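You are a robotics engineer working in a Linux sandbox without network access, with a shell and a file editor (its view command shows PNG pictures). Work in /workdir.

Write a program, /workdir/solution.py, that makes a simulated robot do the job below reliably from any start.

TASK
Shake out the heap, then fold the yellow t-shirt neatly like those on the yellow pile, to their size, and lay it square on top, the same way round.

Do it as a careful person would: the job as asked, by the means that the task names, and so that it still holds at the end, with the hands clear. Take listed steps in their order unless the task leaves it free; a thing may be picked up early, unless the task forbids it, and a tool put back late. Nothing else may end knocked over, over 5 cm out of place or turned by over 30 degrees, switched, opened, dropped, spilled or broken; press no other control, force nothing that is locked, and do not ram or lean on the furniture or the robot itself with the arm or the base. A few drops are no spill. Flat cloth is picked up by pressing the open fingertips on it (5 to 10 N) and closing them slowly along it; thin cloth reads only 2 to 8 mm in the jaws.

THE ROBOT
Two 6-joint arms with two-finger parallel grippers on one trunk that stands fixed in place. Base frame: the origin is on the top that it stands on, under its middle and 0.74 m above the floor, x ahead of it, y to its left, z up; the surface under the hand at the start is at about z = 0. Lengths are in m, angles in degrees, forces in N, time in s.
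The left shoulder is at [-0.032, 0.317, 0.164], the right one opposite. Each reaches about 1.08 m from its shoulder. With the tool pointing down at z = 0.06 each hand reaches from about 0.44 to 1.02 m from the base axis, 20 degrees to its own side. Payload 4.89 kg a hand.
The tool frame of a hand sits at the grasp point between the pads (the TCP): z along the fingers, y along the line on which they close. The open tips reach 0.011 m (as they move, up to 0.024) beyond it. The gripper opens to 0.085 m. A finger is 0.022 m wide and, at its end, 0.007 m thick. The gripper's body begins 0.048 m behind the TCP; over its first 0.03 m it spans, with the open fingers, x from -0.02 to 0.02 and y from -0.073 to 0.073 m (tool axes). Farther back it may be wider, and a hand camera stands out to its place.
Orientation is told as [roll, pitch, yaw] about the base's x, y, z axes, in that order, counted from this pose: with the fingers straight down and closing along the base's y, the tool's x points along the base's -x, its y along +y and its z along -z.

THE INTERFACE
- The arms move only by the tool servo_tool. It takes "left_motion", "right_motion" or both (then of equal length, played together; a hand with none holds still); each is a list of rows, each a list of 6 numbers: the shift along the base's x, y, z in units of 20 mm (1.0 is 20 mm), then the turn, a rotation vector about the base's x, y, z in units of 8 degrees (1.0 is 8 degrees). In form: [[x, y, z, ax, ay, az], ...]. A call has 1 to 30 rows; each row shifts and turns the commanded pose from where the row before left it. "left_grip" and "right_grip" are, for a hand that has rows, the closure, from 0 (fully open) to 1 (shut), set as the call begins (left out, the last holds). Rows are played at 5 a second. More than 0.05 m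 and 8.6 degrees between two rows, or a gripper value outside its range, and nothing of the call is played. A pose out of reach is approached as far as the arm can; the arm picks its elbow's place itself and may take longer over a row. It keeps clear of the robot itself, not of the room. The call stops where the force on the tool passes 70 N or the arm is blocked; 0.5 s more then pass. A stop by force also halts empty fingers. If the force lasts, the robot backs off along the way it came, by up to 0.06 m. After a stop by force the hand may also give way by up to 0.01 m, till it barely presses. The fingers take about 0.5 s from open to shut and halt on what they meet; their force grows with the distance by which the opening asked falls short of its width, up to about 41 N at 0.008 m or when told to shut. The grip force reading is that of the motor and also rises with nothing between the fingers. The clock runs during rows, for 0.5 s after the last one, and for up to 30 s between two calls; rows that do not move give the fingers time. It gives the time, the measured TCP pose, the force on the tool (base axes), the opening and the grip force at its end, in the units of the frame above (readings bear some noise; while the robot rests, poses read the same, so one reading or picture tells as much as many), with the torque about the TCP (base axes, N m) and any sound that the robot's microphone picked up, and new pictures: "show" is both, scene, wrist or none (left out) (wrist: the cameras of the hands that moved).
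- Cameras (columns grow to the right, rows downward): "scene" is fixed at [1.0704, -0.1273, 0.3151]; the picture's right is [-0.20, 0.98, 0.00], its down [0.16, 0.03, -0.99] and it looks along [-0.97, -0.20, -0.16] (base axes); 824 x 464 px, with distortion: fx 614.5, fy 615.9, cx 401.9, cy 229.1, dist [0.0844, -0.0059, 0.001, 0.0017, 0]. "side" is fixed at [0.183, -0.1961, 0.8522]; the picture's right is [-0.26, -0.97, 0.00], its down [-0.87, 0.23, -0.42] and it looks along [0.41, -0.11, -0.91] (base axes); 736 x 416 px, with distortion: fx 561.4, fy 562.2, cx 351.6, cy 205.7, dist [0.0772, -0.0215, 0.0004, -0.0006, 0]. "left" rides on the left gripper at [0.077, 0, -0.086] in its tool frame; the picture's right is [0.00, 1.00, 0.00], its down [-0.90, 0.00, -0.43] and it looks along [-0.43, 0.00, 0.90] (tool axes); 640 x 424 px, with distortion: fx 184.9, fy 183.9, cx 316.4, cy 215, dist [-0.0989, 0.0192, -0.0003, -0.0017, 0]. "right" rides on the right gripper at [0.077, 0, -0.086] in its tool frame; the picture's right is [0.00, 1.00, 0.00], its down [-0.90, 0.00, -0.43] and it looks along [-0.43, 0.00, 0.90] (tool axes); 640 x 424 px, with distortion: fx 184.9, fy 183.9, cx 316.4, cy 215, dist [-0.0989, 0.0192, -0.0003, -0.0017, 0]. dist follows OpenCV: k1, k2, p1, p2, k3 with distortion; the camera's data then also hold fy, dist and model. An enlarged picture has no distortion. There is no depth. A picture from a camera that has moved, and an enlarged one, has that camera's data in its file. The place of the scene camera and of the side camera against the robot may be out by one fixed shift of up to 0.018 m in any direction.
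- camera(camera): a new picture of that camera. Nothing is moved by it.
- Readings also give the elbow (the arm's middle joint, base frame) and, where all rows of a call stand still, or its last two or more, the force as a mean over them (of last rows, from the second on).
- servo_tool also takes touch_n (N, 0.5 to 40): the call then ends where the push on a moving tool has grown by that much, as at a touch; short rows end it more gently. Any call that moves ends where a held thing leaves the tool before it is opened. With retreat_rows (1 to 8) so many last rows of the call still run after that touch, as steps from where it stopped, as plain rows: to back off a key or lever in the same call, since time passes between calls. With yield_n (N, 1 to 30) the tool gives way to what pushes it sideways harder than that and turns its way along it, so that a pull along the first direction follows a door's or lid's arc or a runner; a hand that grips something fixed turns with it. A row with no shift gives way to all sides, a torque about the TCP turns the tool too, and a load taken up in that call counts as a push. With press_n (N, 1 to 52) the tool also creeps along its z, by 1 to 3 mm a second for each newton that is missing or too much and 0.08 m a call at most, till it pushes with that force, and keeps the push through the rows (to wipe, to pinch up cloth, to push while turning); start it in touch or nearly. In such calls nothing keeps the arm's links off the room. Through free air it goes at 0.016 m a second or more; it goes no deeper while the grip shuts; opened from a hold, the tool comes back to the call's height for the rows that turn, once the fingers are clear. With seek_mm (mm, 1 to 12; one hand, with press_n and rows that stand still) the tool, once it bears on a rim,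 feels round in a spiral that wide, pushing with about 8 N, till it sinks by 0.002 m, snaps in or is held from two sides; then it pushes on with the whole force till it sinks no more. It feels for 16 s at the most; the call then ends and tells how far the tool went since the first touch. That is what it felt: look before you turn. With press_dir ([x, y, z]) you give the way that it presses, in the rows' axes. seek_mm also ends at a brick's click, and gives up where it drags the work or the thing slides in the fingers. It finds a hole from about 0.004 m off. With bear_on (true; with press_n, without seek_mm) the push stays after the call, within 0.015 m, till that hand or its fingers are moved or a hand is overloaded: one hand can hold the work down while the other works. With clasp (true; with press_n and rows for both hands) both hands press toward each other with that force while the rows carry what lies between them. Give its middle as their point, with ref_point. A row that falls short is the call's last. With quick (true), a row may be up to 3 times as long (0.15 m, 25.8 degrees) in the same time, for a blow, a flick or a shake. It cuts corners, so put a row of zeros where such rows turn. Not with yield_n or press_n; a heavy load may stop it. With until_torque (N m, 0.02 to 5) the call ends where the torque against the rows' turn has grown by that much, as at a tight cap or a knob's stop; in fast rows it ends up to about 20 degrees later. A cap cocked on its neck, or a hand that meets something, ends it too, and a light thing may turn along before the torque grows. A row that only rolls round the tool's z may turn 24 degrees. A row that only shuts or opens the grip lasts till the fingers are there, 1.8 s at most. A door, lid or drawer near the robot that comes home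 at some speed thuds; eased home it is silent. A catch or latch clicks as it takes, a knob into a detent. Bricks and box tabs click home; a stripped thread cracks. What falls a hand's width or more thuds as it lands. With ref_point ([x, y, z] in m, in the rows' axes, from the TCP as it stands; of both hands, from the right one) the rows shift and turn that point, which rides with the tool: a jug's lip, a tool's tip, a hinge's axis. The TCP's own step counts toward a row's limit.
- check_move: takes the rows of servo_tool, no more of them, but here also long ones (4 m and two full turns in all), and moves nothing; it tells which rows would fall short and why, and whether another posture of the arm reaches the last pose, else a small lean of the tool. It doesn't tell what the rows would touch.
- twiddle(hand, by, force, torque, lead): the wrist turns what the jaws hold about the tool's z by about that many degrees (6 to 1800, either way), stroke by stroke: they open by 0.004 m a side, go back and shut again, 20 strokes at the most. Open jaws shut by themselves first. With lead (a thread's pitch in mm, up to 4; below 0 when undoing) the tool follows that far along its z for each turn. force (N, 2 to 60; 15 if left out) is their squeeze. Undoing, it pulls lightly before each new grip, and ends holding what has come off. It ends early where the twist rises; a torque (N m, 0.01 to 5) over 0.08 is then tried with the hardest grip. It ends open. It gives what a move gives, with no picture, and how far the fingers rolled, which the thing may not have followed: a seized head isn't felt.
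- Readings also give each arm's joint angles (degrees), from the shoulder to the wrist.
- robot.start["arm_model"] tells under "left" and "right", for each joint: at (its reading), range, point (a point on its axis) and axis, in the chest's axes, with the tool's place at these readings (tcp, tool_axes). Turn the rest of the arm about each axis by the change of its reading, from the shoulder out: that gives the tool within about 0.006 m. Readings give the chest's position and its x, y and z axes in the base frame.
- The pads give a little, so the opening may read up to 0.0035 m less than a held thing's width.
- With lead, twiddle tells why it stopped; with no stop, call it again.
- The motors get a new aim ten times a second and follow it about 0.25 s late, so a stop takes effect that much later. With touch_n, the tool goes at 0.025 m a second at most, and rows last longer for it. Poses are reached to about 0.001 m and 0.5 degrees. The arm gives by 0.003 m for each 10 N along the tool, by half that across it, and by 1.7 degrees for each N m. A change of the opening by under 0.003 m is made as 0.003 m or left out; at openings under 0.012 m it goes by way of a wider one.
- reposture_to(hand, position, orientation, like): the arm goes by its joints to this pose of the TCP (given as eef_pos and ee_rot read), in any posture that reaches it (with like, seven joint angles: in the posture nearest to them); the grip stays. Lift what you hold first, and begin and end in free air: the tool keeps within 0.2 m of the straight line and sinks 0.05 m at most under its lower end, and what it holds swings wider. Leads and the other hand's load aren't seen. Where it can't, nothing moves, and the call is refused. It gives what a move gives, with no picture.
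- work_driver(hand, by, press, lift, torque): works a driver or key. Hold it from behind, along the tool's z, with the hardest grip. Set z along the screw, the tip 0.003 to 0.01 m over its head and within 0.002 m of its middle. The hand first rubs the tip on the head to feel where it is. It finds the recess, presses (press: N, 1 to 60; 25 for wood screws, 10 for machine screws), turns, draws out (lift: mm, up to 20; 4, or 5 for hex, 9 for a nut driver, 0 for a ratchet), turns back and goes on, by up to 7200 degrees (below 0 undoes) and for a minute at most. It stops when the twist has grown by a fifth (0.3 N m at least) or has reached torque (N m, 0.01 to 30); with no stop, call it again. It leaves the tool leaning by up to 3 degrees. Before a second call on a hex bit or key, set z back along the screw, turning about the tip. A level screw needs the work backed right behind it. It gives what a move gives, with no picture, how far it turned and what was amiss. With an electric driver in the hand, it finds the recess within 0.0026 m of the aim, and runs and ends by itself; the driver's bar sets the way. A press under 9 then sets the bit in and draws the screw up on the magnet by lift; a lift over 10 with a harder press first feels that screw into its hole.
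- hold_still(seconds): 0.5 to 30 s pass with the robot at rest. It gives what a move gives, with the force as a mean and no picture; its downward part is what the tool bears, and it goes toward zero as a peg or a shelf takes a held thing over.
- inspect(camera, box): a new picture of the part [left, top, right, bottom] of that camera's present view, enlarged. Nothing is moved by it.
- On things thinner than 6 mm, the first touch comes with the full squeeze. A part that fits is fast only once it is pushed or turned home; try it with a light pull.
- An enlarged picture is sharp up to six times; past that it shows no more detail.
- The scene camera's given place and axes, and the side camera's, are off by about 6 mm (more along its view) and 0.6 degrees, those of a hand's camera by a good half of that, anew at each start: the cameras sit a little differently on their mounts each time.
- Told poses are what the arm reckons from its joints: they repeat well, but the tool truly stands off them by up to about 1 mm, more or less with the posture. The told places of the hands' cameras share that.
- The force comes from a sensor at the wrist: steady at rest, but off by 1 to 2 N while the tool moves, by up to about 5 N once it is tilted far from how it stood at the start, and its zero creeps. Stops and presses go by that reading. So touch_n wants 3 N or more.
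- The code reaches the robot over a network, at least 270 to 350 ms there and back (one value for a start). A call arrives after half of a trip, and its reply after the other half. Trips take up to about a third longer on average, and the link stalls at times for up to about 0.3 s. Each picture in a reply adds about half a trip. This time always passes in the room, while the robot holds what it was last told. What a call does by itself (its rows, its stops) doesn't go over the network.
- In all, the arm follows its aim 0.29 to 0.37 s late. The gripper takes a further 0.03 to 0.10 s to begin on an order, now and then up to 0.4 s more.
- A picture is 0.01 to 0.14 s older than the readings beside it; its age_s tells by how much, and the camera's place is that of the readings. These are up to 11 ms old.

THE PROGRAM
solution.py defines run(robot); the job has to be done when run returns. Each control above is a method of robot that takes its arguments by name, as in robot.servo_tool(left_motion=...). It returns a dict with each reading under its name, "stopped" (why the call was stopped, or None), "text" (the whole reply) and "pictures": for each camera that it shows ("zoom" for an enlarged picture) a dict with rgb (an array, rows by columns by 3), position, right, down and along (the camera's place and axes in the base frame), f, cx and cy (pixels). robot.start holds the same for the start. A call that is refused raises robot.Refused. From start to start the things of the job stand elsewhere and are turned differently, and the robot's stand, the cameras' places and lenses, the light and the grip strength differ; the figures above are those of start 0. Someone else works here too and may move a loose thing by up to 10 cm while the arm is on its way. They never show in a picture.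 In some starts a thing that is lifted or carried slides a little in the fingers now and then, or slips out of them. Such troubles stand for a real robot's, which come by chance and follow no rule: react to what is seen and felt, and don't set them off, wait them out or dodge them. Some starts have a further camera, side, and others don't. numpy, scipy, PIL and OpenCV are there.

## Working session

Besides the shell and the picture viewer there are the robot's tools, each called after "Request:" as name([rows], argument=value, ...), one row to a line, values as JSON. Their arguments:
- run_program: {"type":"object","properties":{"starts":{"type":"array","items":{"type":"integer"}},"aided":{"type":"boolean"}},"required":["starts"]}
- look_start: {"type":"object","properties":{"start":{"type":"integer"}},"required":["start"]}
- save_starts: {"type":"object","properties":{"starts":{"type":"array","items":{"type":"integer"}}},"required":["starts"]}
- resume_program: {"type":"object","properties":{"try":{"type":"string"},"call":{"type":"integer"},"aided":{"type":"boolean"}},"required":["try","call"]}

Start 0 reads:
clock: 0.0
left_eef_pos: [0.3867, -0.0498, 0.3216]
left_ee_rot: [0.0, 0.0, 0.3]
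left_force: [0.0, 0.0, 0.0]
left_moment: [0.0, 0.0, 0.0]
left_grip_width: 0.0851
left_finger_force: 0.1
left_joint angles: [41.7, 8.8, 0.0, 84.2, 93.0, 90.0, 41.9]
left_elbow: [0.104, 0.3719, 0.5841]
right_eef_pos: [0.3525, -0.4365, 0.3694]
right_ee_rot: [0.0, 0.0, 0.2]
right_force: [0.0, 0.0, 0.0]
right_moment: [0.0, 0.0, 0.0]
right_grip_width: 0.0851
right_finger_force: 0.1
right_joint angles: [-30.5, -31.6, 0.0, 109.0, 77.4, 90.0, -30.7]
right_elbow: [-0.128, -0.3008, 0.526]
chest position: [0.0001, -0.0, 0.1642]
chest axes: [[1.0, 0.0004, 0.0], [-0.0004, 1.0, 0.0], [0.0, 0.0, 1.0]]
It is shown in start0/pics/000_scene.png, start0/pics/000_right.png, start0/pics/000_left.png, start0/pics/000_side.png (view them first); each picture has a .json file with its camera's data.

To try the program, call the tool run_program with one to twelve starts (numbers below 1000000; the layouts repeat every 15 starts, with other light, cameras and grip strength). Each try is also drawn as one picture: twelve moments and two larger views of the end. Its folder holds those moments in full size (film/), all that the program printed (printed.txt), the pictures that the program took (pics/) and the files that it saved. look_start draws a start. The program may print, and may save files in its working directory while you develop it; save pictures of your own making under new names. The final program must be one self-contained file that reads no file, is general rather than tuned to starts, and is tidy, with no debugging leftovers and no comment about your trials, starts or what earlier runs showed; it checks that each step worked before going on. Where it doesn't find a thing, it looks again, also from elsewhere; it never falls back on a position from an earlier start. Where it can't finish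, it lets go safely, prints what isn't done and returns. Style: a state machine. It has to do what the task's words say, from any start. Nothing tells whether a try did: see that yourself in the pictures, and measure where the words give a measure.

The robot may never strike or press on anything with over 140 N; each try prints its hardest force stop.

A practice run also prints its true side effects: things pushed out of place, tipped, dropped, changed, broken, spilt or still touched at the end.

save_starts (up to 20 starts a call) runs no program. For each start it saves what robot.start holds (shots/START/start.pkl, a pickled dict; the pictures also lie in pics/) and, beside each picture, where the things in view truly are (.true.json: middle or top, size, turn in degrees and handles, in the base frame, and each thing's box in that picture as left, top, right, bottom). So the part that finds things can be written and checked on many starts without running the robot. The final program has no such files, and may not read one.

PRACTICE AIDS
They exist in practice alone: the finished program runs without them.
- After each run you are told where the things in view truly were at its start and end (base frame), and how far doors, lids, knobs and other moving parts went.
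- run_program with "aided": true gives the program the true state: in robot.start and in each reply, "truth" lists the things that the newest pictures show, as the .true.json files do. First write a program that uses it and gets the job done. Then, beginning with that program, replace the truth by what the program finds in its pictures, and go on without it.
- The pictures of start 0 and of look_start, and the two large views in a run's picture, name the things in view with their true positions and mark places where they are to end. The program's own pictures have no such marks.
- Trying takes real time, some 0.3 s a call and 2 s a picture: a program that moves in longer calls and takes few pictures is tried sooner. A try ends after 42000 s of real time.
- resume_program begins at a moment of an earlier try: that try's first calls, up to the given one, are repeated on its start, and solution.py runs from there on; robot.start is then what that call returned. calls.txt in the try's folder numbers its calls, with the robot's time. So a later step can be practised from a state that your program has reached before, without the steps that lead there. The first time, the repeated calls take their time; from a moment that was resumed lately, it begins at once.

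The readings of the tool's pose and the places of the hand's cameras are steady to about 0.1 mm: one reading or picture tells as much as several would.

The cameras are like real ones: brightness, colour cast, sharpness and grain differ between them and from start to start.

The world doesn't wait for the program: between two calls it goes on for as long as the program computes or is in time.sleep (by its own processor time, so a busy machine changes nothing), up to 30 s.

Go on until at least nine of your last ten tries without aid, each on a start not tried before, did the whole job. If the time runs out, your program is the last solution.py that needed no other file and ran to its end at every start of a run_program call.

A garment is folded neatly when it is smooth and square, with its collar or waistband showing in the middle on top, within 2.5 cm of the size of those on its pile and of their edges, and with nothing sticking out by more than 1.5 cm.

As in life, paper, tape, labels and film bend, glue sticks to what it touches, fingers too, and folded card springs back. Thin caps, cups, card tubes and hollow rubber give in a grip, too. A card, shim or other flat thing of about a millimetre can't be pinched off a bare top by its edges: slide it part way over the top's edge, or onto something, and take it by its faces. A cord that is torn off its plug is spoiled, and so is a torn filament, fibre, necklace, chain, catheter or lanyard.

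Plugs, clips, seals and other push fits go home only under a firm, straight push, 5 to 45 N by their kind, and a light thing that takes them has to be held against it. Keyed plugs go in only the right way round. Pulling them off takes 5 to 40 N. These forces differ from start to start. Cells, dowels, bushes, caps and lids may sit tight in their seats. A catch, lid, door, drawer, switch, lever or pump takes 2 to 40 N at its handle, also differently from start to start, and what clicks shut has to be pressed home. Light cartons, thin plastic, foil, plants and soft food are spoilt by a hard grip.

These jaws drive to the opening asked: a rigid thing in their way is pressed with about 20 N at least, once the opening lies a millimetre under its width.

```bash
cd /workdir; ls -laR . | head -50; cat start0/pics/*.json; nproc; free -g; python3 -V; pip list 2>/dev/null | head -50
```

```text
.:
total 16
drwxr-xr-x  4 agent agent 4096 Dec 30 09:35 .
drwxr-xr-x 22 root  root  4096 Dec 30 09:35 ..
drwxr-xr-x  2 agent agent 4096 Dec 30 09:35 pics
drwxr-xr-x  3 agent agent 4096 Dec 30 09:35 start0

./pics:
total 8
drwxr-xr-x 2 agent agent 4096 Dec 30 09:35 .
drwxr-xr-x 4 agent agent 4096 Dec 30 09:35 ..

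./start0:
total 12
drwxr-xr-x 3 agent agent 4096 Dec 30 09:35 .
drwxr-xr-x 4 agent agent 4096 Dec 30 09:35 ..
drwxr-xr-x 2 agent agent 4096 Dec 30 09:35 pics

./start0/pics:
total 1576
drwxr-xr-x 2 agent agent   4096 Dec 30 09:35 .
drwxr-xr-x 3 agent agent   4096 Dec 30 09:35 ..
-rw-r--r-- 1 agent agent    275 Jan  1  1970 000_left.json
-rw-r--r-- 1 agent agent 394773 Jan  1  1970 000_left.png
-rw-r--r-- 1 agent agent    276 Jan  1  1970 000_right.json
-rw-r--r-- 1 agent agent 298490 Jan  1  1970 000_right.png
-rw-r--r-- 1 agent agent    276 Jan  1  1970 000_scene.json
-rw-r--r-- 1 agent agent 556213 Jan  1  1970 000_scene.png
-rw-r--r-- 1 agent agent    278 Jan  1  1970 000_side.json
-rw-r--r-- 1 agent agent 332233 Jan  1  1970 000_side.png
{"position": [0.3103, -0.0507, 0.4074], "right": [-0.003, 1.0, 0.0006], "down": [0.9029, 0.0024, 0.4299], "along": [0.4299, 0.0018, -0.9029], "f": 184.9, "cx": 316.4, "cy": 215.0, "fy": 183.9, "dist": [-0.0989, 0.0192, -0.0003, -0.0017, 0], "model": "radial", "age_s": 0.042}{"position": [0.2748, -0.4372, 0.4554], "right": [-0.0021, 1.0, 0.0011], "down": [0.9026, 0.0014, 0.4304], "along": [0.4304, 0.0019, -0.9026], "f": 184.9, "cx": 316.4, "cy": 215.0, "fy": 183.9, "dist": [-0.0989, 0.0192, -0.0003, -0.0017, 0], "model": "radial", "age_s": 0.025}{"position": [1.0704, -0.1273, 0.3151], "right": [-0.2034, 0.9791, 0.0], "down": [0.1562, 0.0325, -0.9872], "along": [-0.9666, -0.2008, -0.1596], "f": 614.5, "cx": 401.9, "cy": 229.1, "fy": 615.9, "dist": [0.0844, -0.0059, 0.001, 0.0017, 0], "model": "radial", "age_s": 0.047}{"position": [0.183, -0.1961, 0.8522], "right": [-0.2577, -0.9662, 0.0], "down": [-0.8748, 0.2333, -0.4246], "along": [0.4102, -0.1094, -0.9054], "f": 561.4, "cx": 351.6, "cy": 205.7, "fy": 562.2, "dist": [0.0772, -0.0215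, 0.0004, -0.0006, 0], "model": "radial", "age_s": 0.046}2
               total        used        free      shared  buff/cache   available
Mem:               3           0           3           0           0           3
Swap:              0           0           0
Python 3.13.15
```

View /workdir/start0/pics/000_scene.png

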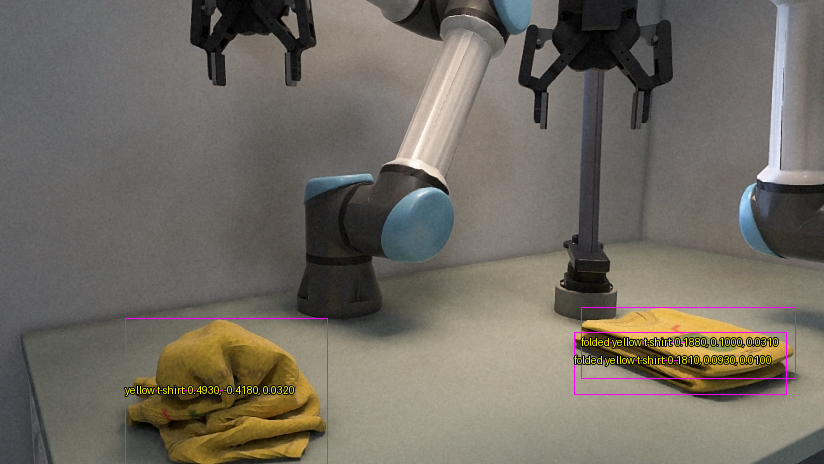

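View /workdir/start0/pics/000_side.png

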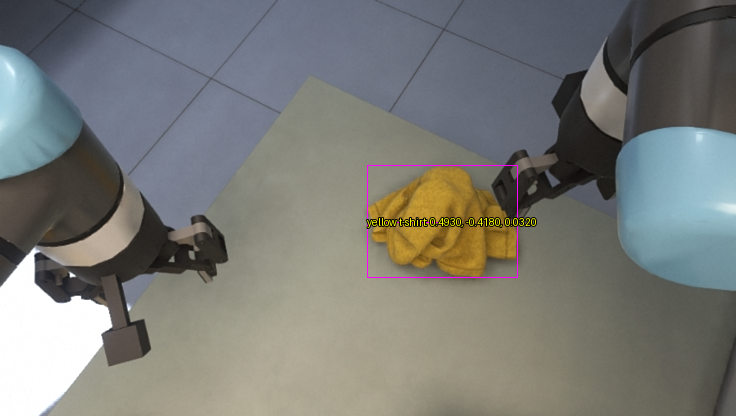

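View /workdir/start0/pics/000_left.png

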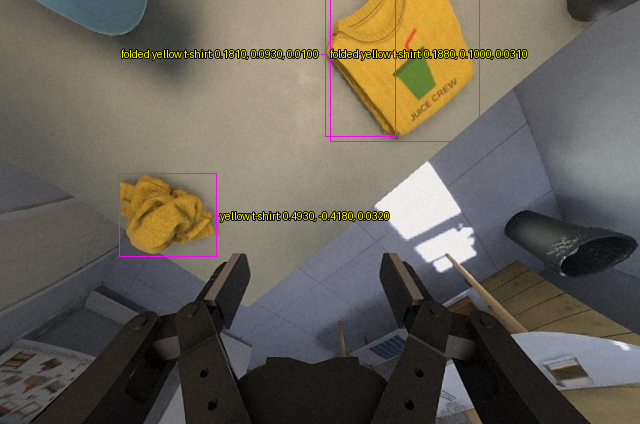

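View /workdir/start0/pics/000_right.png

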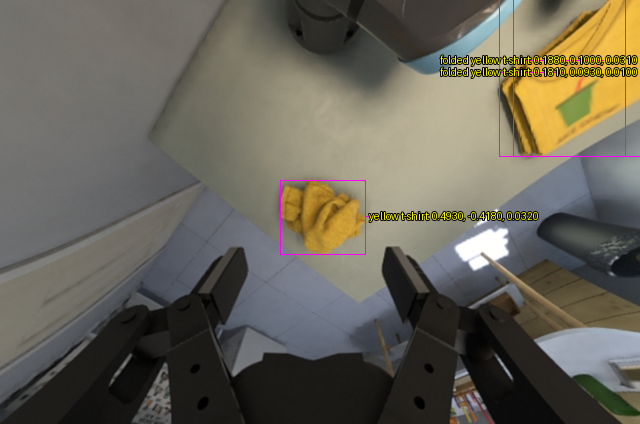

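Request:
save_starts(starts=[0,1,2,3,4,5,6,7,8,9,10,11,12,13,14])

```text
shots/0: start.pkl, pics/000_scene.true.json, pics/000_right.true.json, pics/000_left.true.json, pics/000_side.true.json
shots/1: start.pkl, pics/000_scene.true.json, pics/000_right.true.json, pics/000_left.true.json, pics/000_side.true.json
shots/2: start.pkl, pics/000_scene.true.json, pics/000_right.true.json, pics/000_left.true.json, pics/000_side.true.json
shots/3: start.pkl, pics/000_scene.true.json, pics/000_right.true.json, pics/000_left.true.json, pics/000_side.true.json
shots/4: start.pkl, pics/000_scene.true.json, pics/000_right.true.json, pics/000_left.true.json, pics/000_side.true.json
shots/5: start.pkl, pics/000_scene.true.json, pics/000_right.true.json, pics/000_left.true.json, pics/000_side.true.json
shots/6: start.pkl, pics/000_scene.true.json, pics/000_right.true.json, pics/000_left.true.json, pics/000_side.true.json
shots/7: start.pkl, pics/000_scene.true.json, pics/000_right.true.json, pics/000_left.true.json, pics/000_side.true.json
shots/8: start.pkl, pics/000_scene.true.json, pics/000_right.true.json, pics/000_left.true.json, pics/000_side.true.json
shots/9: start.pkl, pics/000_scene.true.json, pics/000_right.true.json, pics/000_left.true.json, pics/000_side.true.json
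shots/10: start.pkl, pics/000_scene.true.json, pics/000_right.true.json, pics/000_left.true.json, pics/000_side.true.json
shots/11: start.pkl, pics/000_scene.true.json, pics/000_right.true.json, pics/000_left.true.json, pics/000_side.true.json
shots/12: start.pkl, pics/000_scene.true.json, pics/000_right.true.json, pics/000_left.true.json, pics/000_side.true.json
shots/13: start.pkl, pics/000_scene.true.json, pics/000_right.true.json, pics/000_left.true.json, pics/000_side.true.json
shots/14: start.pkl, pics/000_scene.true.json, pics/000_right.true.json, pics/000_left.true.json, pics/000_side.true.json
```

```bash
cd /workdir; ls shots/0 shots/0/pics; cat shots/0/pics/000_scene.true.json; echo; python3 -c "
import pickle,numpy as np
s=pickle.load(open('shots/0/start.pkl','rb'))
for k,v in s.items():
    if k=='pictures':
        for c,p in v.items(): print(c,{a:(b if a!='rgb' else b.shape) for a,b in p.items()})
    else: print(k,repr(v))
"
python3 -c "
import json,glob
for i in range(15):
    seen={}
    for f in sorted(glob.glob(f'shots/{i}/pics/*.true.json')):
        d=json.load(open(f))
        print(i,f.split('_')[-1],d) if 'scene' in f else None
"; python3 -c "import numpy,scipy,cv2,PIL;print(numpy.__version__,scipy.__version__,cv2.__version__,PIL.__version__)"; which gcc g++ cc clang; python3 -c "import matplotlib"; python3 -c "import mujoco"; python3 -c "import numba"; python3 -c "import torch"; ls $(python3 -c "import numpy,os;print(os.path.dirname(os.path.dirname(numpy.__file__)))")
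```

```text
shots/0:
pics
start.pkl

shots/0/pics:
000_left.json
000_left.png
000_left.true.json
000_right.json
000_right.png
000_right.true.json
000_scene.json
000_scene.png
000_scene.true.json
000_side.json
000_side.png
000_side.true.json
{"time_s": 0.0, "things": [{"name": "yellow t-shirt", "centre": [0.493, -0.418, 0.032], "corners": [[0.553, -0.312, 0.004], [0.496, -0.305, 0.004], [0.406, -0.511, 0.008], [0.494, -0.527, 0.002]], "top_z": 0.111, "own_corners": [[0.456, -0.348, 0.002], [0.493, -0.41, 0.001], [0.424, -0.504, 0.001], [0.54, -0.336, 0.001]], "lies_open": 0.21, "neck": [0.507, -0.504, 0.005], "box": [125, 318, 327, 466]}, {"name": "folded yellow t-shirt", "centre": [0.188, 0.1, 0.031], "size": [0.189, 0.229, 0.021], "yaw": 132.0, "tilt": 0, "foot_top_z": [0.021, 0.042], "box": [581, 307, 795, 378]}, {"name": "folded yellow t-shirt", "centre": [0.181, 0.093, 0.01], "size": [0.189, 0.229, 0.021], "yaw": 129.0, "tilt": 0, "foot_top_z": [-0.002, 0.022], "box": [574, 332, 786, 394]}]}
stopped None
text 'clock: 0.0\nleft_eef_pos: [0.3867, -0.0498, 0.3216]\nleft_ee_rot: [0.0, 0.0, 0.3]\nleft_force: [0.0, 0.0, 0.0]\nleft_moment: [0.0, 0.0, 0.0]\nleft_grip_width: 0.0851\nleft_finger_force: 0.1\nleft_joint angles: [41.7, 8.8, 0.0, 84.2, 93.0, 90.0, 41.9]\nleft_elbow: [0.104, 0.3719, 0.5841]\nright_eef_pos: [0.3525, -0.4365, 0.3694]\nright_ee_rot: [0.0, 0.0, 0.2]\nright_force: [0.0, 0.0, 0.0]\nright_moment: [0.0, 0.0, 0.0]\nright_grip_width: 0.0851\nright_finger_force: 0.1\nright_joint angles: [-30.5, -31.6, 0.0, 109.0, 77.4, 90.0, -30.7]\nright_elbow: [-0.128, -0.3008, 0.526]\nchest position: [0.0001, -0.0, 0.1642]\nchest axes: [[1.0, 0.0004, 0.0], [-0.0004, 1.0, 0.0], [0.0, 0.0, 1.0]]'
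clock 0.0
left_eef_pos [0.3867, -0.0498, 0.3216]
left_ee_rot [0.0, 0.0, 0.3]
left_force [0.0, 0.0, 0.0]
left_moment [0.0, 0.0, 0.0]
left_grip_width 0.0851
left_finger_force 0.1
left_joint angles [41.7, 8.8, 0.0, 84.2, 93.0, 90.0, 41.9]
left_elbow [0.104, 0.3719, 0.5841]
right_eef_pos [0.3525, -0.4365, 0.3694]
right_ee_rot [0.0, 0.0, 0.2]
right_force [0.0, 0.0, 0.0]
right_moment [0.0, 0.0, 0.0]
right_grip_width 0.0851
right_finger_force 0.1
right_joint angles [-30.5, -31.6, 0.0, 109.0, 77.4, 90.0, -30.7]
right_elbow [-0.128, -0.3008, 0.526]
chest position [0.0001, -0.0, 0.1642]
chest axes [[1.0, 0.0004, 0.0], [-0.0004, 1.0, 0.0], [0.0, 0.0, 1.0]]
scene {'position': array([ 1.0704, -0.1273,  0.3151]), 'right': array([-0.2034,  0.9791,  0.    ]), 'down': array([ 0.1562,  0.0325, -0.9872]), 'along': array([-0.9666, -0.2008, -0.1596]), 'f': 614.5, 'cx': 401.9, 'cy': 229.1, 'fy': 615.9, 'dist': array([ 0.0844, -0.0059,  0.001 ,  0.0017,  0.    ]), 'model': 'radial', 'age_s': 0.047, 'rgb': (464, 824, 3)}
right {'position': array([ 0.2748, -0.4372,  0.4554]), 'right': array([-0.0021,  1.    ,  0.0011]), 'down': array([0.9026, 0.0014, 0.4304]), 'along': array([ 0.4304,  0.0019, -0.9026]), 'f': 184.9, 'cx': 316.4, 'cy': 215.0, 'fy': 183.9, 'dist': array([-0.0989,  0.0192, -0.0003, -0.0017,  0.    ]), 'model': 'radial', 'age_s': 0.025, 'rgb': (424, 640, 3)}
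left {'position': array([ 0.3103, -0.0507,  0.4074]), 'right': array([-3.e-03,  1.e+00,  6.e-04]), 'down': array([0.9029, 0.0024, 0.4299]), 'along': array([ 0.4299,  0.0018, -0.9029]), 'f': 184.9, 'cx': 316.4, 'cy': 215.0, 'fy': 183.9, 'dist': array([-0.0989,  0.0192, -0.0003, -0.0017,  0.    ]), 'model': 'radial', 'age_s': 0.042, 'rgb': (424, 640, 3)}
side {'position': array([ 0.183 , -0.1961,  0.8522]), 'right': array([-0.2577, -0.9662,  0.    ]), 'down': array([-0.8748,  0.2333, -0.4246]), 'along': array([ 0.4102, -0.1094, -0.9054]), 'f': 561.4, 'cx': 351.6, 'cy': 205.7, 'fy': 562.2, 'dist': array([ 0.0772, -0.0215,  0.0004, -0.0006,  0.    ]), 'model': 'radial', 'age_s': 0.046, 'rgb': (416, 736, 3)}
arm_model {'left': {'at': [41.66, 8.78, 0.0, 84.19, 92.96, 89.97, 41.89], 'range': [[-170.0, 170.0], [-95.0, 112.0], [0.0, 0.0], [2.0, 164.0], [-66.0, 273.0], [-170.0, 170.0], [-175.0, 175.0]], 'point': [[0.06, 0.42, 0.0], [-0.0317, 0.3169, 0.0], [-0.0317, 0.3169, 0.0], [0.1038, 0.3716, 0.4201], [0.3963, 0.1114, 0.3998], [0.3119, 0.0165, 0.3998], [0.3865, -0.05, 0.2998]], 'axis': [[0.0, 0.0, -1.0], [0.6647, 0.7471, 0.0], [0.0, 0.0, 0.0], [0.6647, 0.7471, 0.0], [-0.6647, -0.7471, 0.0], [0.7471, -0.6647, -0.0001], [0.0004, 0.0004, 1.0]], 'slides': [False, False, False, False, False, False, False], 'tcp': [0.3865, -0.05, 0.1577], 'tool_axes': [[-1.0, -0.004, 0.0004], [-0.004, 1.0, -0.0004], [-0.0004, -0.0004, -1.0]]}, 'right': {'at': [-30.55, -31.57, 0.0, 108.98, 77.4, 89.99, -30.73], 'range': [[-170.0, 170.0], [-95.0, 112.0], [0.0, 0.0], [2.0, 164.0], [-66.0, 273.0], [-170.0, 170.0], [-175.0, 175.0]], 'point': [[0.06, -0.42, 0.0], [0.1301, -0.3012, 0.0], [0.1301, -0.3012, 0.0], [-0.128, -0.3009, 0.3621], [0.2014, -0.4953, 0.4475], [0.266, -0.386, 0.4475], [0.3521, -0.4368,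 0.3475]], 'axis': [[0.0, 0.0, 1.0], [0.5083, 0.8612, 0.0], [0.0, 0.0, 0.0], [0.5083, 0.8612, 0.0], [-0.5083, -0.8612, 0.0], [-0.8612, 0.5083, 0.0003], [-0.0001, 0.0003, -1.0]], 'slides': [False, False, False, False, False, False, False], 'tcp': [0.3521, -0.4367, 0.2055], 'tool_axes': [[-1.0, -0.0032, 0.0001], [-0.0032, 1.0, 0.0003], [-0.0001, 0.0003, -1.0]]}}
0 scene.true.json {'time_s': 0.0, 'things': [{'name': 'yellow t-shirt', 'centre': [0.493, -0.418, 0.032], 'corners': [[0.553, -0.312, 0.004], [0.496, -0.305, 0.004], [0.406, -0.511, 0.008], [0.494, -0.527, 0.002]], 'top_z': 0.111, 'own_corners': [[0.456, -0.348, 0.002], [0.493, -0.41, 0.001], [0.424, -0.504, 0.001], [0.54, -0.336, 0.001]], 'lies_open': 0.21, 'neck': [0.507, -0.504, 0.005], 'box': [125, 318, 327, 466]}, {'name': 'folded yellow t-shirt', 'centre': [0.188, 0.1, 0.031], 'size': [0.189, 0.229, 0.021], 'yaw': 132.0, 'tilt': 0, 'foot_top_z': [0.021, 0.042], 'box': [581, 307, 795, 378]}, {'name': 'folded yellow t-shirt', 'centre': [0.181, 0.093, 0.01], 'size': [0.189, 0.229, 0.021], 'yaw': 129.0, 'tilt': 0, 'foot_top_z': [-0.002, 0.022], 'box': [574, 332, 786, 394]}]}
1 scene.true.json {'time_s': 0.0, 'things': [{'name': 'yellow t-shirt', 'centre': [0.282, 0.352, 0.032], 'corners': [[0.198, 0.264, 0.003], [0.251, 0.243, 0.004], [0.389, 0.421, 0.008], [0.307, 0.458, 0.002]], 'top_z': 0.111, 'own_corners': [[0.301, 0.275, 0.001], [0.28, 0.345, 0.001], [0.37, 0.419, 0.001], [0.217, 0.284, 0.001]], 'lies_open': 0.21, 'neck': [0.289, 0.439, 0.005], 'box': [360, 292, 534, 417]}]}
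2 scene.true.json {'time_s': 0.0, 'things': [{'name': 'yellow t-shirt', 'centre': [0.26, 0.381, 0.032], 'corners': [[0.173, 0.296, 0.003], [0.225, 0.273, 0.004], [0.37, 0.445, 0.008], [0.289, 0.485, 0.002]], 'top_z': 0.111, 'own_corners': [[0.277, 0.303, 0.001], [0.258, 0.373, 0.001], [0.351, 0.444, 0.001], [0.192, 0.315, 0.001]], 'lies_open': 0.21, 'neck': [0.271, 0.467, 0.005], 'box': [348, 354, 557, 467]}]}
3 scene.true.json {'time_s': 0.0, 'things': [{'name': 'yellow t-shirt', 'centre': [0.276, 0.382, 0.032], 'corners': [[0.169, 0.322, 0.003], [0.215, 0.287, 0.004], [0.399, 0.416, 0.008], [0.331, 0.476, 0.002]], 'top_z': 0.111, 'own_corners': [[0.272, 0.303, 0.001], [0.272, 0.376, 0.001], [0.38, 0.42, 0.001], [0.193, 0.336, 0.001]], 'lies_open': 0.21, 'neck': [0.308, 0.463, 0.005], 'box': [254, 331, 403, 466]}, {'name': 'folded yellow t-shirt', 'centre': [0.135, -0.177, 0.031], 'size': [0.189, 0.229, 0.021], 'yaw': -88.0, 'tilt': 0, 'foot_top_z': [0.021, 0.042], 'box': [683, 304, 838, 377]}, {'name': 'folded yellow t-shirt', 'centre': [0.145, -0.172, 0.01], 'size': [0.189, 0.229, 0.021], 'yaw': -90.0, 'tilt': 0, 'foot_top_z': [-0.002, 0.022], 'box': [676, 335, 820, 390]}]}
4 scene.true.json {'time_s': 0.0, 'things': [{'name': 'yellow t-shirt', 'centre': [0.269, 0.396, 0.032], 'corners': [[0.16, 0.342, 0.003], [0.203, 0.305, 0.004], [0.393, 0.425, 0.008], [0.329, 0.488, 0.002]], 'top_z': 0.111, 'own_corners': [[0.261, 0.317, 0.001], [0.265, 0.39, 0.001], [0.375, 0.429, 0.001], [0.184, 0.355, 0.001]], 'lies_open': 0.21, 'neck': [0.305, 0.476, 0.005], 'box': [342, 297, 519, 400]}, {'name': 'light switch rocker', 'centre': [0.736, 0.7, 0.453], 'handles': [[0.736, 0.7, 0.433]], 'moves': 'turns', 'axis': [0.0, -1.0, 0.0], 'pivot': [0.737, 0.7, 0.453], 'now': 7.0, 'shut_open':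 [-7.0, 7.0], 'box': [832, 23, 839, 69]}, {'name': 'folded yellow t-shirt', 'centre': [0.158, -0.193, 0.031], 'size': [0.189, 0.229, 0.021], 'yaw': -91.0, 'tilt': 0, 'foot_top_z': [0.021, 0.042]}]}
5 scene.true.json {'time_s': 0.0, 'things': [{'name': 'yellow t-shirt', 'centre': [0.409, 0.423, 0.032], 'corners': [[0.309, 0.352, 0.003], [0.358, 0.322, 0.004], [0.527, 0.471, 0.008], [0.453, 0.523, 0.002]], 'top_z': 0.111, 'own_corners': [[0.413, 0.344, 0.001], [0.405, 0.416, 0.001], [0.507, 0.473, 0.001], [0.332, 0.368, 0.001]], 'lies_open': 0.21, 'neck': [0.431, 0.507, 0.005], 'box': [213, 320, 435, 458]}]}
6 scene.true.json {'time_s': 0.0, 'things': [{'name': 'yellow t-shirt', 'centre': [0.268, 0.384, 0.032], 'corners': [[0.151, 0.35, 0.003], [0.187, 0.305, 0.004], [0.395, 0.39, 0.008], [0.343, 0.463, 0.002]], 'top_z': 0.111, 'own_corners': [[0.246, 0.308, 0.001], [0.263, 0.379, 0.001], [0.378, 0.398, 0.001], [0.177, 0.357, 0.001]], 'lies_open': 0.2, 'neck': [0.318, 0.456, 0.005], 'box': [329, 322, 547, 461]}, {'name': 'folded yellow t-shirt', 'centre': [0.145, -0.188, 0.031], 'size': [0.189, 0.229, 0.021], 'yaw': -76.0, 'tilt': 0, 'foot_top_z': [0.021, 0.042], 'box': [480, 202, 506, 223]}, {'name': 'folded yellow t-shirt', 'centre': [0.155, -0.176, 0.01], 'size': [0.189, 0.229, 0.021], 'yaw': -79.0, 'tilt': 0, 'foot_top_z': [-0.002, 0.022], 'box': [478, 216, 490, 241]}]}
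7 scene.true.json {'time_s': 0.0, 'things': [{'name': 'yellow t-shirt', 'centre': [0.292, 0.421, 0.032], 'corners': [[0.192, 0.35, 0.003], [0.241, 0.32, 0.004], [0.41, 0.469, 0.008], [0.336, 0.521, 0.002]], 'top_z': 0.111, 'own_corners': [[0.296, 0.342, 0.001], [0.288, 0.414, 0.001], [0.39, 0.471, 0.001], [0.215, 0.366, 0.001]], 'lies_open': 0.21, 'neck': [0.314, 0.505, 0.005], 'box': [415, 284, 591, 393]}, {'name': 'light switch rocker', 'centre': [0.636, 0.7, 0.453], 'handles': [[0.636, 0.7, 0.433]], 'moves': 'turns', 'axis': [0.0, -1.0, 0.0], 'pivot': [0.637, 0.7, 0.453], 'now': 7.0, 'shut_open': [-7.0, 7.0], 'box': [783, 9, 797, 54]}]}
8 scene.true.json {'time_s': 0.0, 'things': [{'name': 'yellow t-shirt', 'centre': [0.275, 0.373, 0.032], 'corners': [[0.186, 0.289, 0.003], [0.239, 0.266, 0.004], [0.386, 0.436, 0.008], [0.306, 0.477, 0.002]], 'top_z': 0.111, 'own_corners': [[0.29, 0.295, 0.001], [0.273, 0.366, 0.001], [0.367, 0.435, 0.001], [0.206, 0.308, 0.001]], 'lies_open': 0.21, 'neck': [0.287, 0.459, 0.005], 'box': [388, 330, 596, 467]}]}
9 scene.true.json {'time_s': 0.0, 'things': [{'name': 'yellow t-shirt', 'centre': [0.374, 0.415, 0.032], 'corners': [[0.297, 0.32, 0.003], [0.352, 0.304, 0.004], [0.475, 0.492, 0.008], [0.391, 0.522, 0.002]], 'top_z': 0.111, 'own_corners': [[0.399, 0.339, 0.001], [0.373, 0.407, 0.001], [0.456, 0.488, 0.001], [0.314, 0.341, 0.001]], 'lies_open': 0.21, 'neck': [0.374, 0.502, 0.005], 'box': [246, 321, 455, 460]}]}
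10 scene.true.json {'time_s': 0.0, 'things': [{'name': 'yellow t-shirt', 'centre': [0.375, 0.391, 0.032], 'corners': [[0.261, 0.347, 0.003], [0.301, 0.305, 0.004], [0.501, 0.409, 0.008], [0.442, 0.477, 0.002]], 'top_z': 0.111, 'own_corners': [[0.36, 0.313, 0.001], [0.37, 0.385, 0.001], [0.483, 0.415, 0.001], [0.287, 0.357, 0.001]], 'lies_open': 0.21, 'neck': [0.418, 0.467, 0.005], 'box': [225, 309, 440, 445]}]}
11 scene.true.json {'time_s': 0.0, 'things': [{'name': 'yellow t-shirt', 'centre': [0.379, 0.36, 0.032], 'corners': [[0.259, 0.334, 0.003], [0.292, 0.287, 0.004], [0.506, 0.358, 0.008], [0.458, 0.434, 0.002]], 'top_z': 0.111, 'own_corners': [[0.352, 0.286, 0.001], [0.373, 0.356, 0.001], [0.489, 0.367, 0.001], [0.286, 0.34, 0.001]], 'lies_open': 0.21, 'neck': [0.433, 0.429, 0.005], 'box': [230, 304, 420, 434]}]}
12 scene.true.json {'time_s': 0.0, 'things': [{'name': 'yellow t-shirt', 'centre': [0.386, 0.359, 0.032], 'corners': [[0.285, 0.29, 0.003], [0.334, 0.259, 0.004], [0.505, 0.405, 0.008], [0.432, 0.458, 0.002]], 'top_z': 0.111, 'own_corners': [[0.389, 0.28, 0.001], [0.382, 0.352, 0.001], [0.485, 0.407, 0.001], [0.308, 0.306, 0.001]], 'lies_open': 0.21, 'neck': [0.41, 0.443, 0.005], 'box': [265, 306, 457, 428]}]}
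13 scene.true.json {'time_s': 0.0, 'things': [{'name': 'yellow t-shirt', 'centre': [0.39, 0.416, 0.032], 'corners': [[0.301, 0.332, 0.003], [0.353, 0.309, 0.004], [0.501, 0.478, 0.008], [0.421, 0.52, 0.002]], 'top_z': 0.111, 'own_corners': [[0.405, 0.338, 0.001], [0.388, 0.409, 0.001], [0.482, 0.477, 0.001], [0.321, 0.351, 0.001]], 'lies_open': 0.2, 'neck': [0.402, 0.502, 0.005], 'box': [223, 303, 425, 447]}]}
14 scene.true.json {'time_s': 0.0, 'things': [{'name': 'yellow t-shirt', 'centre': [0.323, 0.371, 0.032], 'corners': [[0.215, 0.314, 0.003], [0.26, 0.278, 0.004], [0.447, 0.403, 0.008], [0.38, 0.464, 0.002]], 'top_z': 0.111, 'own_corners': [[0.317, 0.292, 0.001], [0.319, 0.365, 0.001], [0.428, 0.407, 0.001], [0.239, 0.327, 0.001]], 'lies_open': 0.21, 'neck': [0.357, 0.451, 0.005], 'box': [312, 314, 512, 438]}]}
2.3.5 1.16.1 4.12.0 12.3.0
OpenGL
PIL
__pycache__
absl
absl_py-2.2.2.dist-info
etils
etils-1.12.0.dist-info
fsspec
fsspec-2024.12.0.dist-info
glfw
glfw-2.10.0.dist-info
importlib_resources
importlib_resources-6.4.4.dist-info
mujoco
mujoco-3.10.0.dist-info
mujoco.libs
numpy
numpy-2.3.5.dist-info
numpy.libs
pillow-12.3.0.dist-info
pillow.libs
pyopengl-3.1.10.dist-info
scipy
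scipy-1.16.1.dist-info
scipy.libs
typing_extensions-4.15.0.dist-info
typing_extensions.py
zipp
zipp-3.21.0.dist-infowhich: no gcc in (/usr/local/sbin:/usr/local/bin:/usr/sbin:/usr/bin:/sbin:/bin)
which: no g++ in (/usr/local/sbin:/usr/local/bin:/usr/sbin:/usr/bin:/sbin:/bin)
which: no cc in (/usr/local/sbin:/usr/local/bin:/usr/sbin:/usr/bin:/sbin:/bin)
which: no clang in (/usr/local/sbin:/usr/local/bin:/usr/sbin:/usr/bin:/sbin:/bin)
Traceback (most recent call last):
  File "<string>", line 1, in <module>
    import matplotlib
ModuleNotFoundError: No module named 'matplotlib'
Traceback (most recent call last):
  File "<string>", line 1, in <module>
    import numba
ModuleNotFoundError: No module named 'numba'
Traceback (most recent call last):
  File "<string>", line 1, in <module>
    import torch
ModuleNotFoundError: No module named 'torch'
```

```bash
cd /workdir; mkdir -p tools view; cat > tools/mont.py <<'E'
import pickle,numpy as np,cv2,sys
from PIL import Image
for g in range(5):
    rows=[]
    for i in range(3*g,3*g+3):
        s=pickle.load(open(f'shots/{i}/start.pkl','rb'))
        ims=[]
        for c in ['scene','side','left','right']:
            im=s['pictures'][c]['rgb'] if c in s['pictures'] else np.zeros((416,736,3),np.uint8)
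            im=cv2.resize(im,(int(im.shape[1]*300/im.shape[0]),300),interpolation=cv2.INTER_AREA)
            ims.append(im)
        r=np.hstack(ims); r=np.pad(r,((0,0),(0,max(0,2000-r.shape[1])),(0,0)))[:,:2000].copy()
        cv2.putText(r,str(i),(5,25),0,1,(255,0,0),2)
        rows.append(r)
    Image.fromarray(np.vstack(rows)).save(f'view/m{g}.png')
E
python3 tools/mont.py
python3 -c "
import json,glob,pickle,numpy as np
for i in range(15):
    seen={}
    for f in sorted(glob.glob(f'shots/{i}/pics/*.true.json')):
        d=json.load(open(f))
        for t in d['things']:
            seen[(t['name'],tuple(t['centre']))]=t
    s=pickle.load(open(f'shots/{i}/start.pkl','rb'))
    print(i,s['left_eef_pos'],s['right_eef_pos'],s['left_ee_rot'],s['right_ee_rot'],s['chest position'],[ (c,p['rgb'].shape,p['position'].tolist(),p['f']) for c,p in s['pictures'].items()])
    print('    ',s['arm_model']['left']['point'][0],s['arm_model']['right']['point'][0])
    for k,t in seen.items(): print('    ',k,t.get('yaw'),t.get('size'))
"
```

```text
0 [0.3867, -0.0498, 0.3216] [0.3525, -0.4365, 0.3694] [0.0, 0.0, 0.3] [0.0, 0.0, 0.2] [0.0001, -0.0, 0.1642] [('scene', (464, 824, 3), [1.0704, -0.1273, 0.3151], 614.5), ('right', (424, 640, 3), [0.2748, -0.4372, 0.4554], 184.9), ('left', (424, 640, 3), [0.3103, -0.0507, 0.4074], 184.9), ('side', (416, 736, 3), [0.183, -0.1961, 0.8522], 561.4)]
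     [0.06, 0.42, 0.0] [0.06, -0.42, 0.0]
     ('yellow t-shirt', (0.493, -0.418, 0.032)) None None
     ('folded yellow t-shirt', (0.188, 0.1, 0.031)) 132.0 [0.189, 0.229, 0.021]
     ('folded yellow t-shirt', (0.181, 0.093, 0.01)) 129.0 [0.189, 0.229, 0.021]
1 [0.5169, 0.5892, 0.2691] [0.4673, 0.082, 0.3409] [0.0, 0.0, 0.0] [0.0, 0.0, 0.0] [-0.0002, 0.0002, 0.164] [('scene', (464, 824, 3), [0.4536, -0.3493, 0.4625], 614.5), ('right', (424, 640, 3), [0.3912, 0.083, 0.4267], 184.9), ('left', (424, 640, 3), [0.4388, 0.5889, 0.3548], 184.9), ('side', (416, 736, 3), [0.2242, 0.1733, 0.9181], 459.0)]
     [0.06, 0.42, 0.0] [0.06, -0.42, 0.0]
     ('yellow t-shirt', (0.282, 0.352, 0.032)) None None
2 [0.4874, 0.5018, 0.3039] [0.6533, -0.2818, 0.272] [0.0, 0.0, 0.0] [0.0, 0.0, 0.0] [0.0001, -0.0001, 0.1642] [('scene', (464, 824, 3), [0.068, 0.8479, 0.563], 606.6), ('right', (424, 640, 3), [0.5774, -0.2814, 0.3578], 184.9), ('left', (424, 640, 3), [0.4094, 0.5021, 0.3899], 184.9), ('side', (416, 736, 3), [0.1407, -0.0063, 1.0455], 561.4)]
     [0.06, 0.42, 0.0] [0.06, -0.42, 0.0]
     ('yellow t-shirt', (0.26, 0.381, 0.032)) None None
3 [0.4012, 0.4698, 0.3236] [0.3845, 0.0557, 0.313] [0.1, -0.1, 0.0] [0.1, -0.1, 0.0] [-0.0001, 0.0, 0.1639] [('scene', (464, 824, 3), [-0.2226, 0.7011, 0.3292], 614.5), ('right', (424, 640, 3), [0.3084, 0.0555, 0.3987], 184.9), ('left', (424, 640, 3), [0.324, 0.4705, 0.4094], 184.9), ('side', (416, 736, 3), [0.1672, 0.1419, 0.8722], 561.4)]
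     [0.06, 0.42, 0.0] [0.06, -0.42, 0.0]
     ('yellow t-shirt', (0.276, 0.382, 0.032)) None None
     ('folded yellow t-shirt', (0.135, -0.177, 0.031)) -88.0 [0.189, 0.229, 0.021]
     ('folded yellow t-shirt', (0.145, -0.172, 0.01)) -90.0 [0.189, 0.229, 0.021]
4 [0.4449, 0.625, 0.3315] [0.3855, 0.0447, 0.3289] [0.0, 0.0, 0.1] [0.0, 0.0, 0.1] [0.0, -0.0002, 0.164] [('scene', (464, 824, 3), [0.5814, -0.3653, 0.3752], 614.5), ('right', (424, 640, 3), [0.3095, 0.0447, 0.4147], 184.9), ('left', (424, 640, 3), [0.3675, 0.6258, 0.4175], 184.9), ('side', (416, 736, 3), [0.4833, 0.3278, 0.9567], 561.4)]
     [0.06, 0.42, 0.0] [0.06, -0.42, 0.0]
     ('yellow t-shirt', (0.269, 0.396, 0.032)) None None
     ('light switch rocker', (0.736, 0.7, 0.453)) None None
     ('folded yellow t-shirt', (0.158, -0.193, 0.031)) -91.0 [0.189, 0.229, 0.021]
5 [0.437, 0.5818, 0.3135] [0.3833, 0.0639, 0.3069] [0.0, 0.0, 0.0] [0.0, -0.1, -0.2] [-0.0001, 0.0001, 0.1641] [('scene', (464, 824, 3), [0.1336, 1.0289, 0.3217], 614.5), ('right', (424, 640, 3), [0.306, 0.0638, 0.3928], 184.9), ('left', (424, 640, 3), [0.3609, 0.5819, 0.3992], 184.9), ('side', (416, 736, 3), [0.5785, 0.382, 0.8877], 561.4)]
     [0.06, 0.42, 0.0] [0.06, -0.42, 0.0]
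     ('yellow t-shirt', (0.409, 0.423, 0.032)) None None
6 [0.3688, 0.5083, 0.3636] [0.3847, 0.0534, 0.3041] [0.1, 0.1, 0.1] [0.0, 0.0, 0.0] [0.0001, -0.0001, 0.1642] [('scene', (464, 824, 3), [0.1956, 0.9479, 0.4467], 614.5), ('right', (424, 640, 3), [0.3074, 0.0538, 0.39], 184.9), ('left', (424, 640, 3), [0.2919, 0.5071, 0.4493], 184.9), ('side', (416, 736, 3), [0.1524, 0.1902, 0.904], 561.4)]
     [0.06, 0.42, 0.0] [0.06, -0.42, 0.0]
     ('yellow t-shirt', (0.268, 0.384, 0.032)) None None
     ('folded yellow t-shirt', (0.145, -0.188, 0.031)) -76.0 [0.189, 0.229, 0.021]
     ('folded yellow t-shirt', (0.155, -0.176, 0.01)) -79.0 [0.189, 0.229, 0.021]
7 [0.4212, 0.495, 0.2881] [0.3821, 0.0676, 0.2725] [0.0, 0.0, 0.0] [0.0, 0.1, 0.1] [0.0, -0.0001, 0.164] [('scene', (464, 824, 3), [0.4382, -0.3819, 0.363], 614.5), ('right', (424, 640, 3), [0.3064, 0.0679, 0.3582], 184.9), ('left', (424, 640, 3), [0.3437, 0.4958, 0.3739], 184.9), ('side', (416, 736, 3), [0.1564, 0.1441, 0.8887], 529.6)]
     [0.06, 0.42, 0.0] [0.06, -0.42, 0.0]
     ('yellow t-shirt', (0.292, 0.421, 0.032)) None None
     ('light switch rocker', (0.636, 0.7, 0.453)) None None
8 [0.5196, 0.5418, 0.3004] [0.4668, 0.0837, 0.3347] [0.0, 0.0, 0.0] [0.0, 0.0, 0.1] [0.0, -0.0001, 0.1642] [('scene', (464, 824, 3), [0.1867, 1.0049, 0.3489], 614.5), ('right', (424, 640, 3), [0.391, 0.0835, 0.4206], 184.9), ('left', (424, 640, 3), [0.4421, 0.5427, 0.3863], 184.9), ('side', (416, 736, 3), [0.5238, 0.3845, 0.9083], 561.4)]
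     [0.06, 0.42, 0.0] [0.06, -0.42, 0.0]
     ('yellow t-shirt', (0.275, 0.373, 0.032)) None None
9 [0.4718, 0.5297, 0.3669] [0.3821, 0.0688, 0.3658] [0.0, 0.0, 0.0] [0.1, 0.0, 0.1] [0.0001, 0.0001, 0.164] [('scene', (464, 824, 3), [0.047, 0.9693, 0.371], 614.5), ('right', (424, 640, 3), [0.3058, 0.0678, 0.4516], 184.9), ('left', (424, 640, 3), [0.3955, 0.5306, 0.4528], 184.9), ('side', (416, 736, 3), [0.143, 0.3292, 0.9278], 561.4)]
     [0.06, 0.42, 0.0] [0.06, -0.42, 0.0]
     ('yellow t-shirt', (0.374, 0.415, 0.032)) None None
10 [0.3729, 0.5291, 0.3708] [0.4745, 0.0004, 0.2918] [0.1, 0.0, 0.0] [0.0, 0.0, 0.1] [0.0002, 0.0001, 0.1639] [('scene', (464, 824, 3), [0.186, 0.945, 0.4679], 614.5), ('right', (424, 640, 3), [0.3983, -0.0004, 0.3777], 184.9), ('left', (424, 640, 3), [0.2961, 0.5301, 0.4568], 184.9), ('side', (416, 736, 3), [0.2052, 0.1768, 0.9341], 561.4)]
     [0.06, 0.42, 0.0] [0.06, -0.42, 0.0]
     ('yellow t-shirt', (0.375, 0.391, 0.032)) None None
11 [0.3268, 0.496, 0.339] [0.467, 0.0835, 0.3163] [0.0, 0.0, 0.0] [0.0, -0.1, 0.0] [0.0, -0.0001, 0.1639] [('scene', (464, 824, 3), [-0.1078, 0.8133, 0.3985], 614.5), ('right', (424, 640, 3), [0.3903, 0.083, 0.4021], 184.9), ('left', (424, 640, 3), [0.2505, 0.4965, 0.4248], 184.9), ('side', (416, 736, 3), [0.2402, 0.2725, 0.9047], 561.4)]
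     [0.06, 0.42, 0.0] [0.06, -0.42, 0.0]
     ('yellow t-shirt', (0.379, 0.36, 0.032)) None None
12 [0.4044, 0.5614, 0.3438] [0.3867, 0.0364, 0.3321] [0.0, 0.0, 0.0] [0.0, 0.1, 0.0] [0.0001, -0.0, 0.1639] [('scene', (464, 824, 3), [0.1057, 0.9628, 0.4898], 614.5), ('right', (424, 640, 3), [0.3098, 0.0355, 0.4181], 184.9), ('left', (424, 640, 3), [0.3282, 0.5621, 0.4296], 184.9), ('side', (416, 736, 3), [0.3249, 0.2172, 0.9462], 561.4)]
     [0.06, 0.42, 0.0] [0.06, -0.42, 0.0]
     ('yellow t-shirt', (0.386, 0.359, 0.032)) None None
13 [0.3992, 0.5517, 0.309] [0.4655, 0.0931, 0.3207] [0.0, 0.0, 0.0] [0.0, 0.0, 0.0] [0.0001, -0.0, 0.1639] [('scene', (464, 824, 3), [0.1871, 0.9858, 0.4539], 614.5), ('right', (424, 640, 3), [0.388, 0.0939, 0.4064], 184.9), ('left', (424, 640, 3), [0.3222, 0.5505, 0.3947], 184.9), ('side', (416, 736, 3), [0.2952, 0.2759, 0.9257], 561.4)]
     [0.06, 0.42, 0.0] [0.06, -0.42, 0.0]
     ('yellow t-shirt', (0.39, 0.416, 0.032)) None None
14 [0.4294, 0.5665, 0.3396] [0.3884, 0.0211, 0.3602] [-0.2, 0.0, 0.1] [0.0, -0.1, -0.1] [0.0001, -0.0, 0.164] [('scene', (464, 824, 3), [-0.0177, 0.9356, 0.4415], 614.5), ('right', (424, 640, 3), [0.311, 0.02, 0.4459], 184.9), ('left', (424, 640, 3), [0.3536, 0.5672, 0.4254], 184.9), ('side', (416, 736, 3), [0.5833, 0.2707, 0.908], 561.4)]
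     [0.06, 0.42, 0.0] [0.06, -0.42, 0.0]
     ('yellow t-shirt', (0.323, 0.371, 0.032)) None None
```

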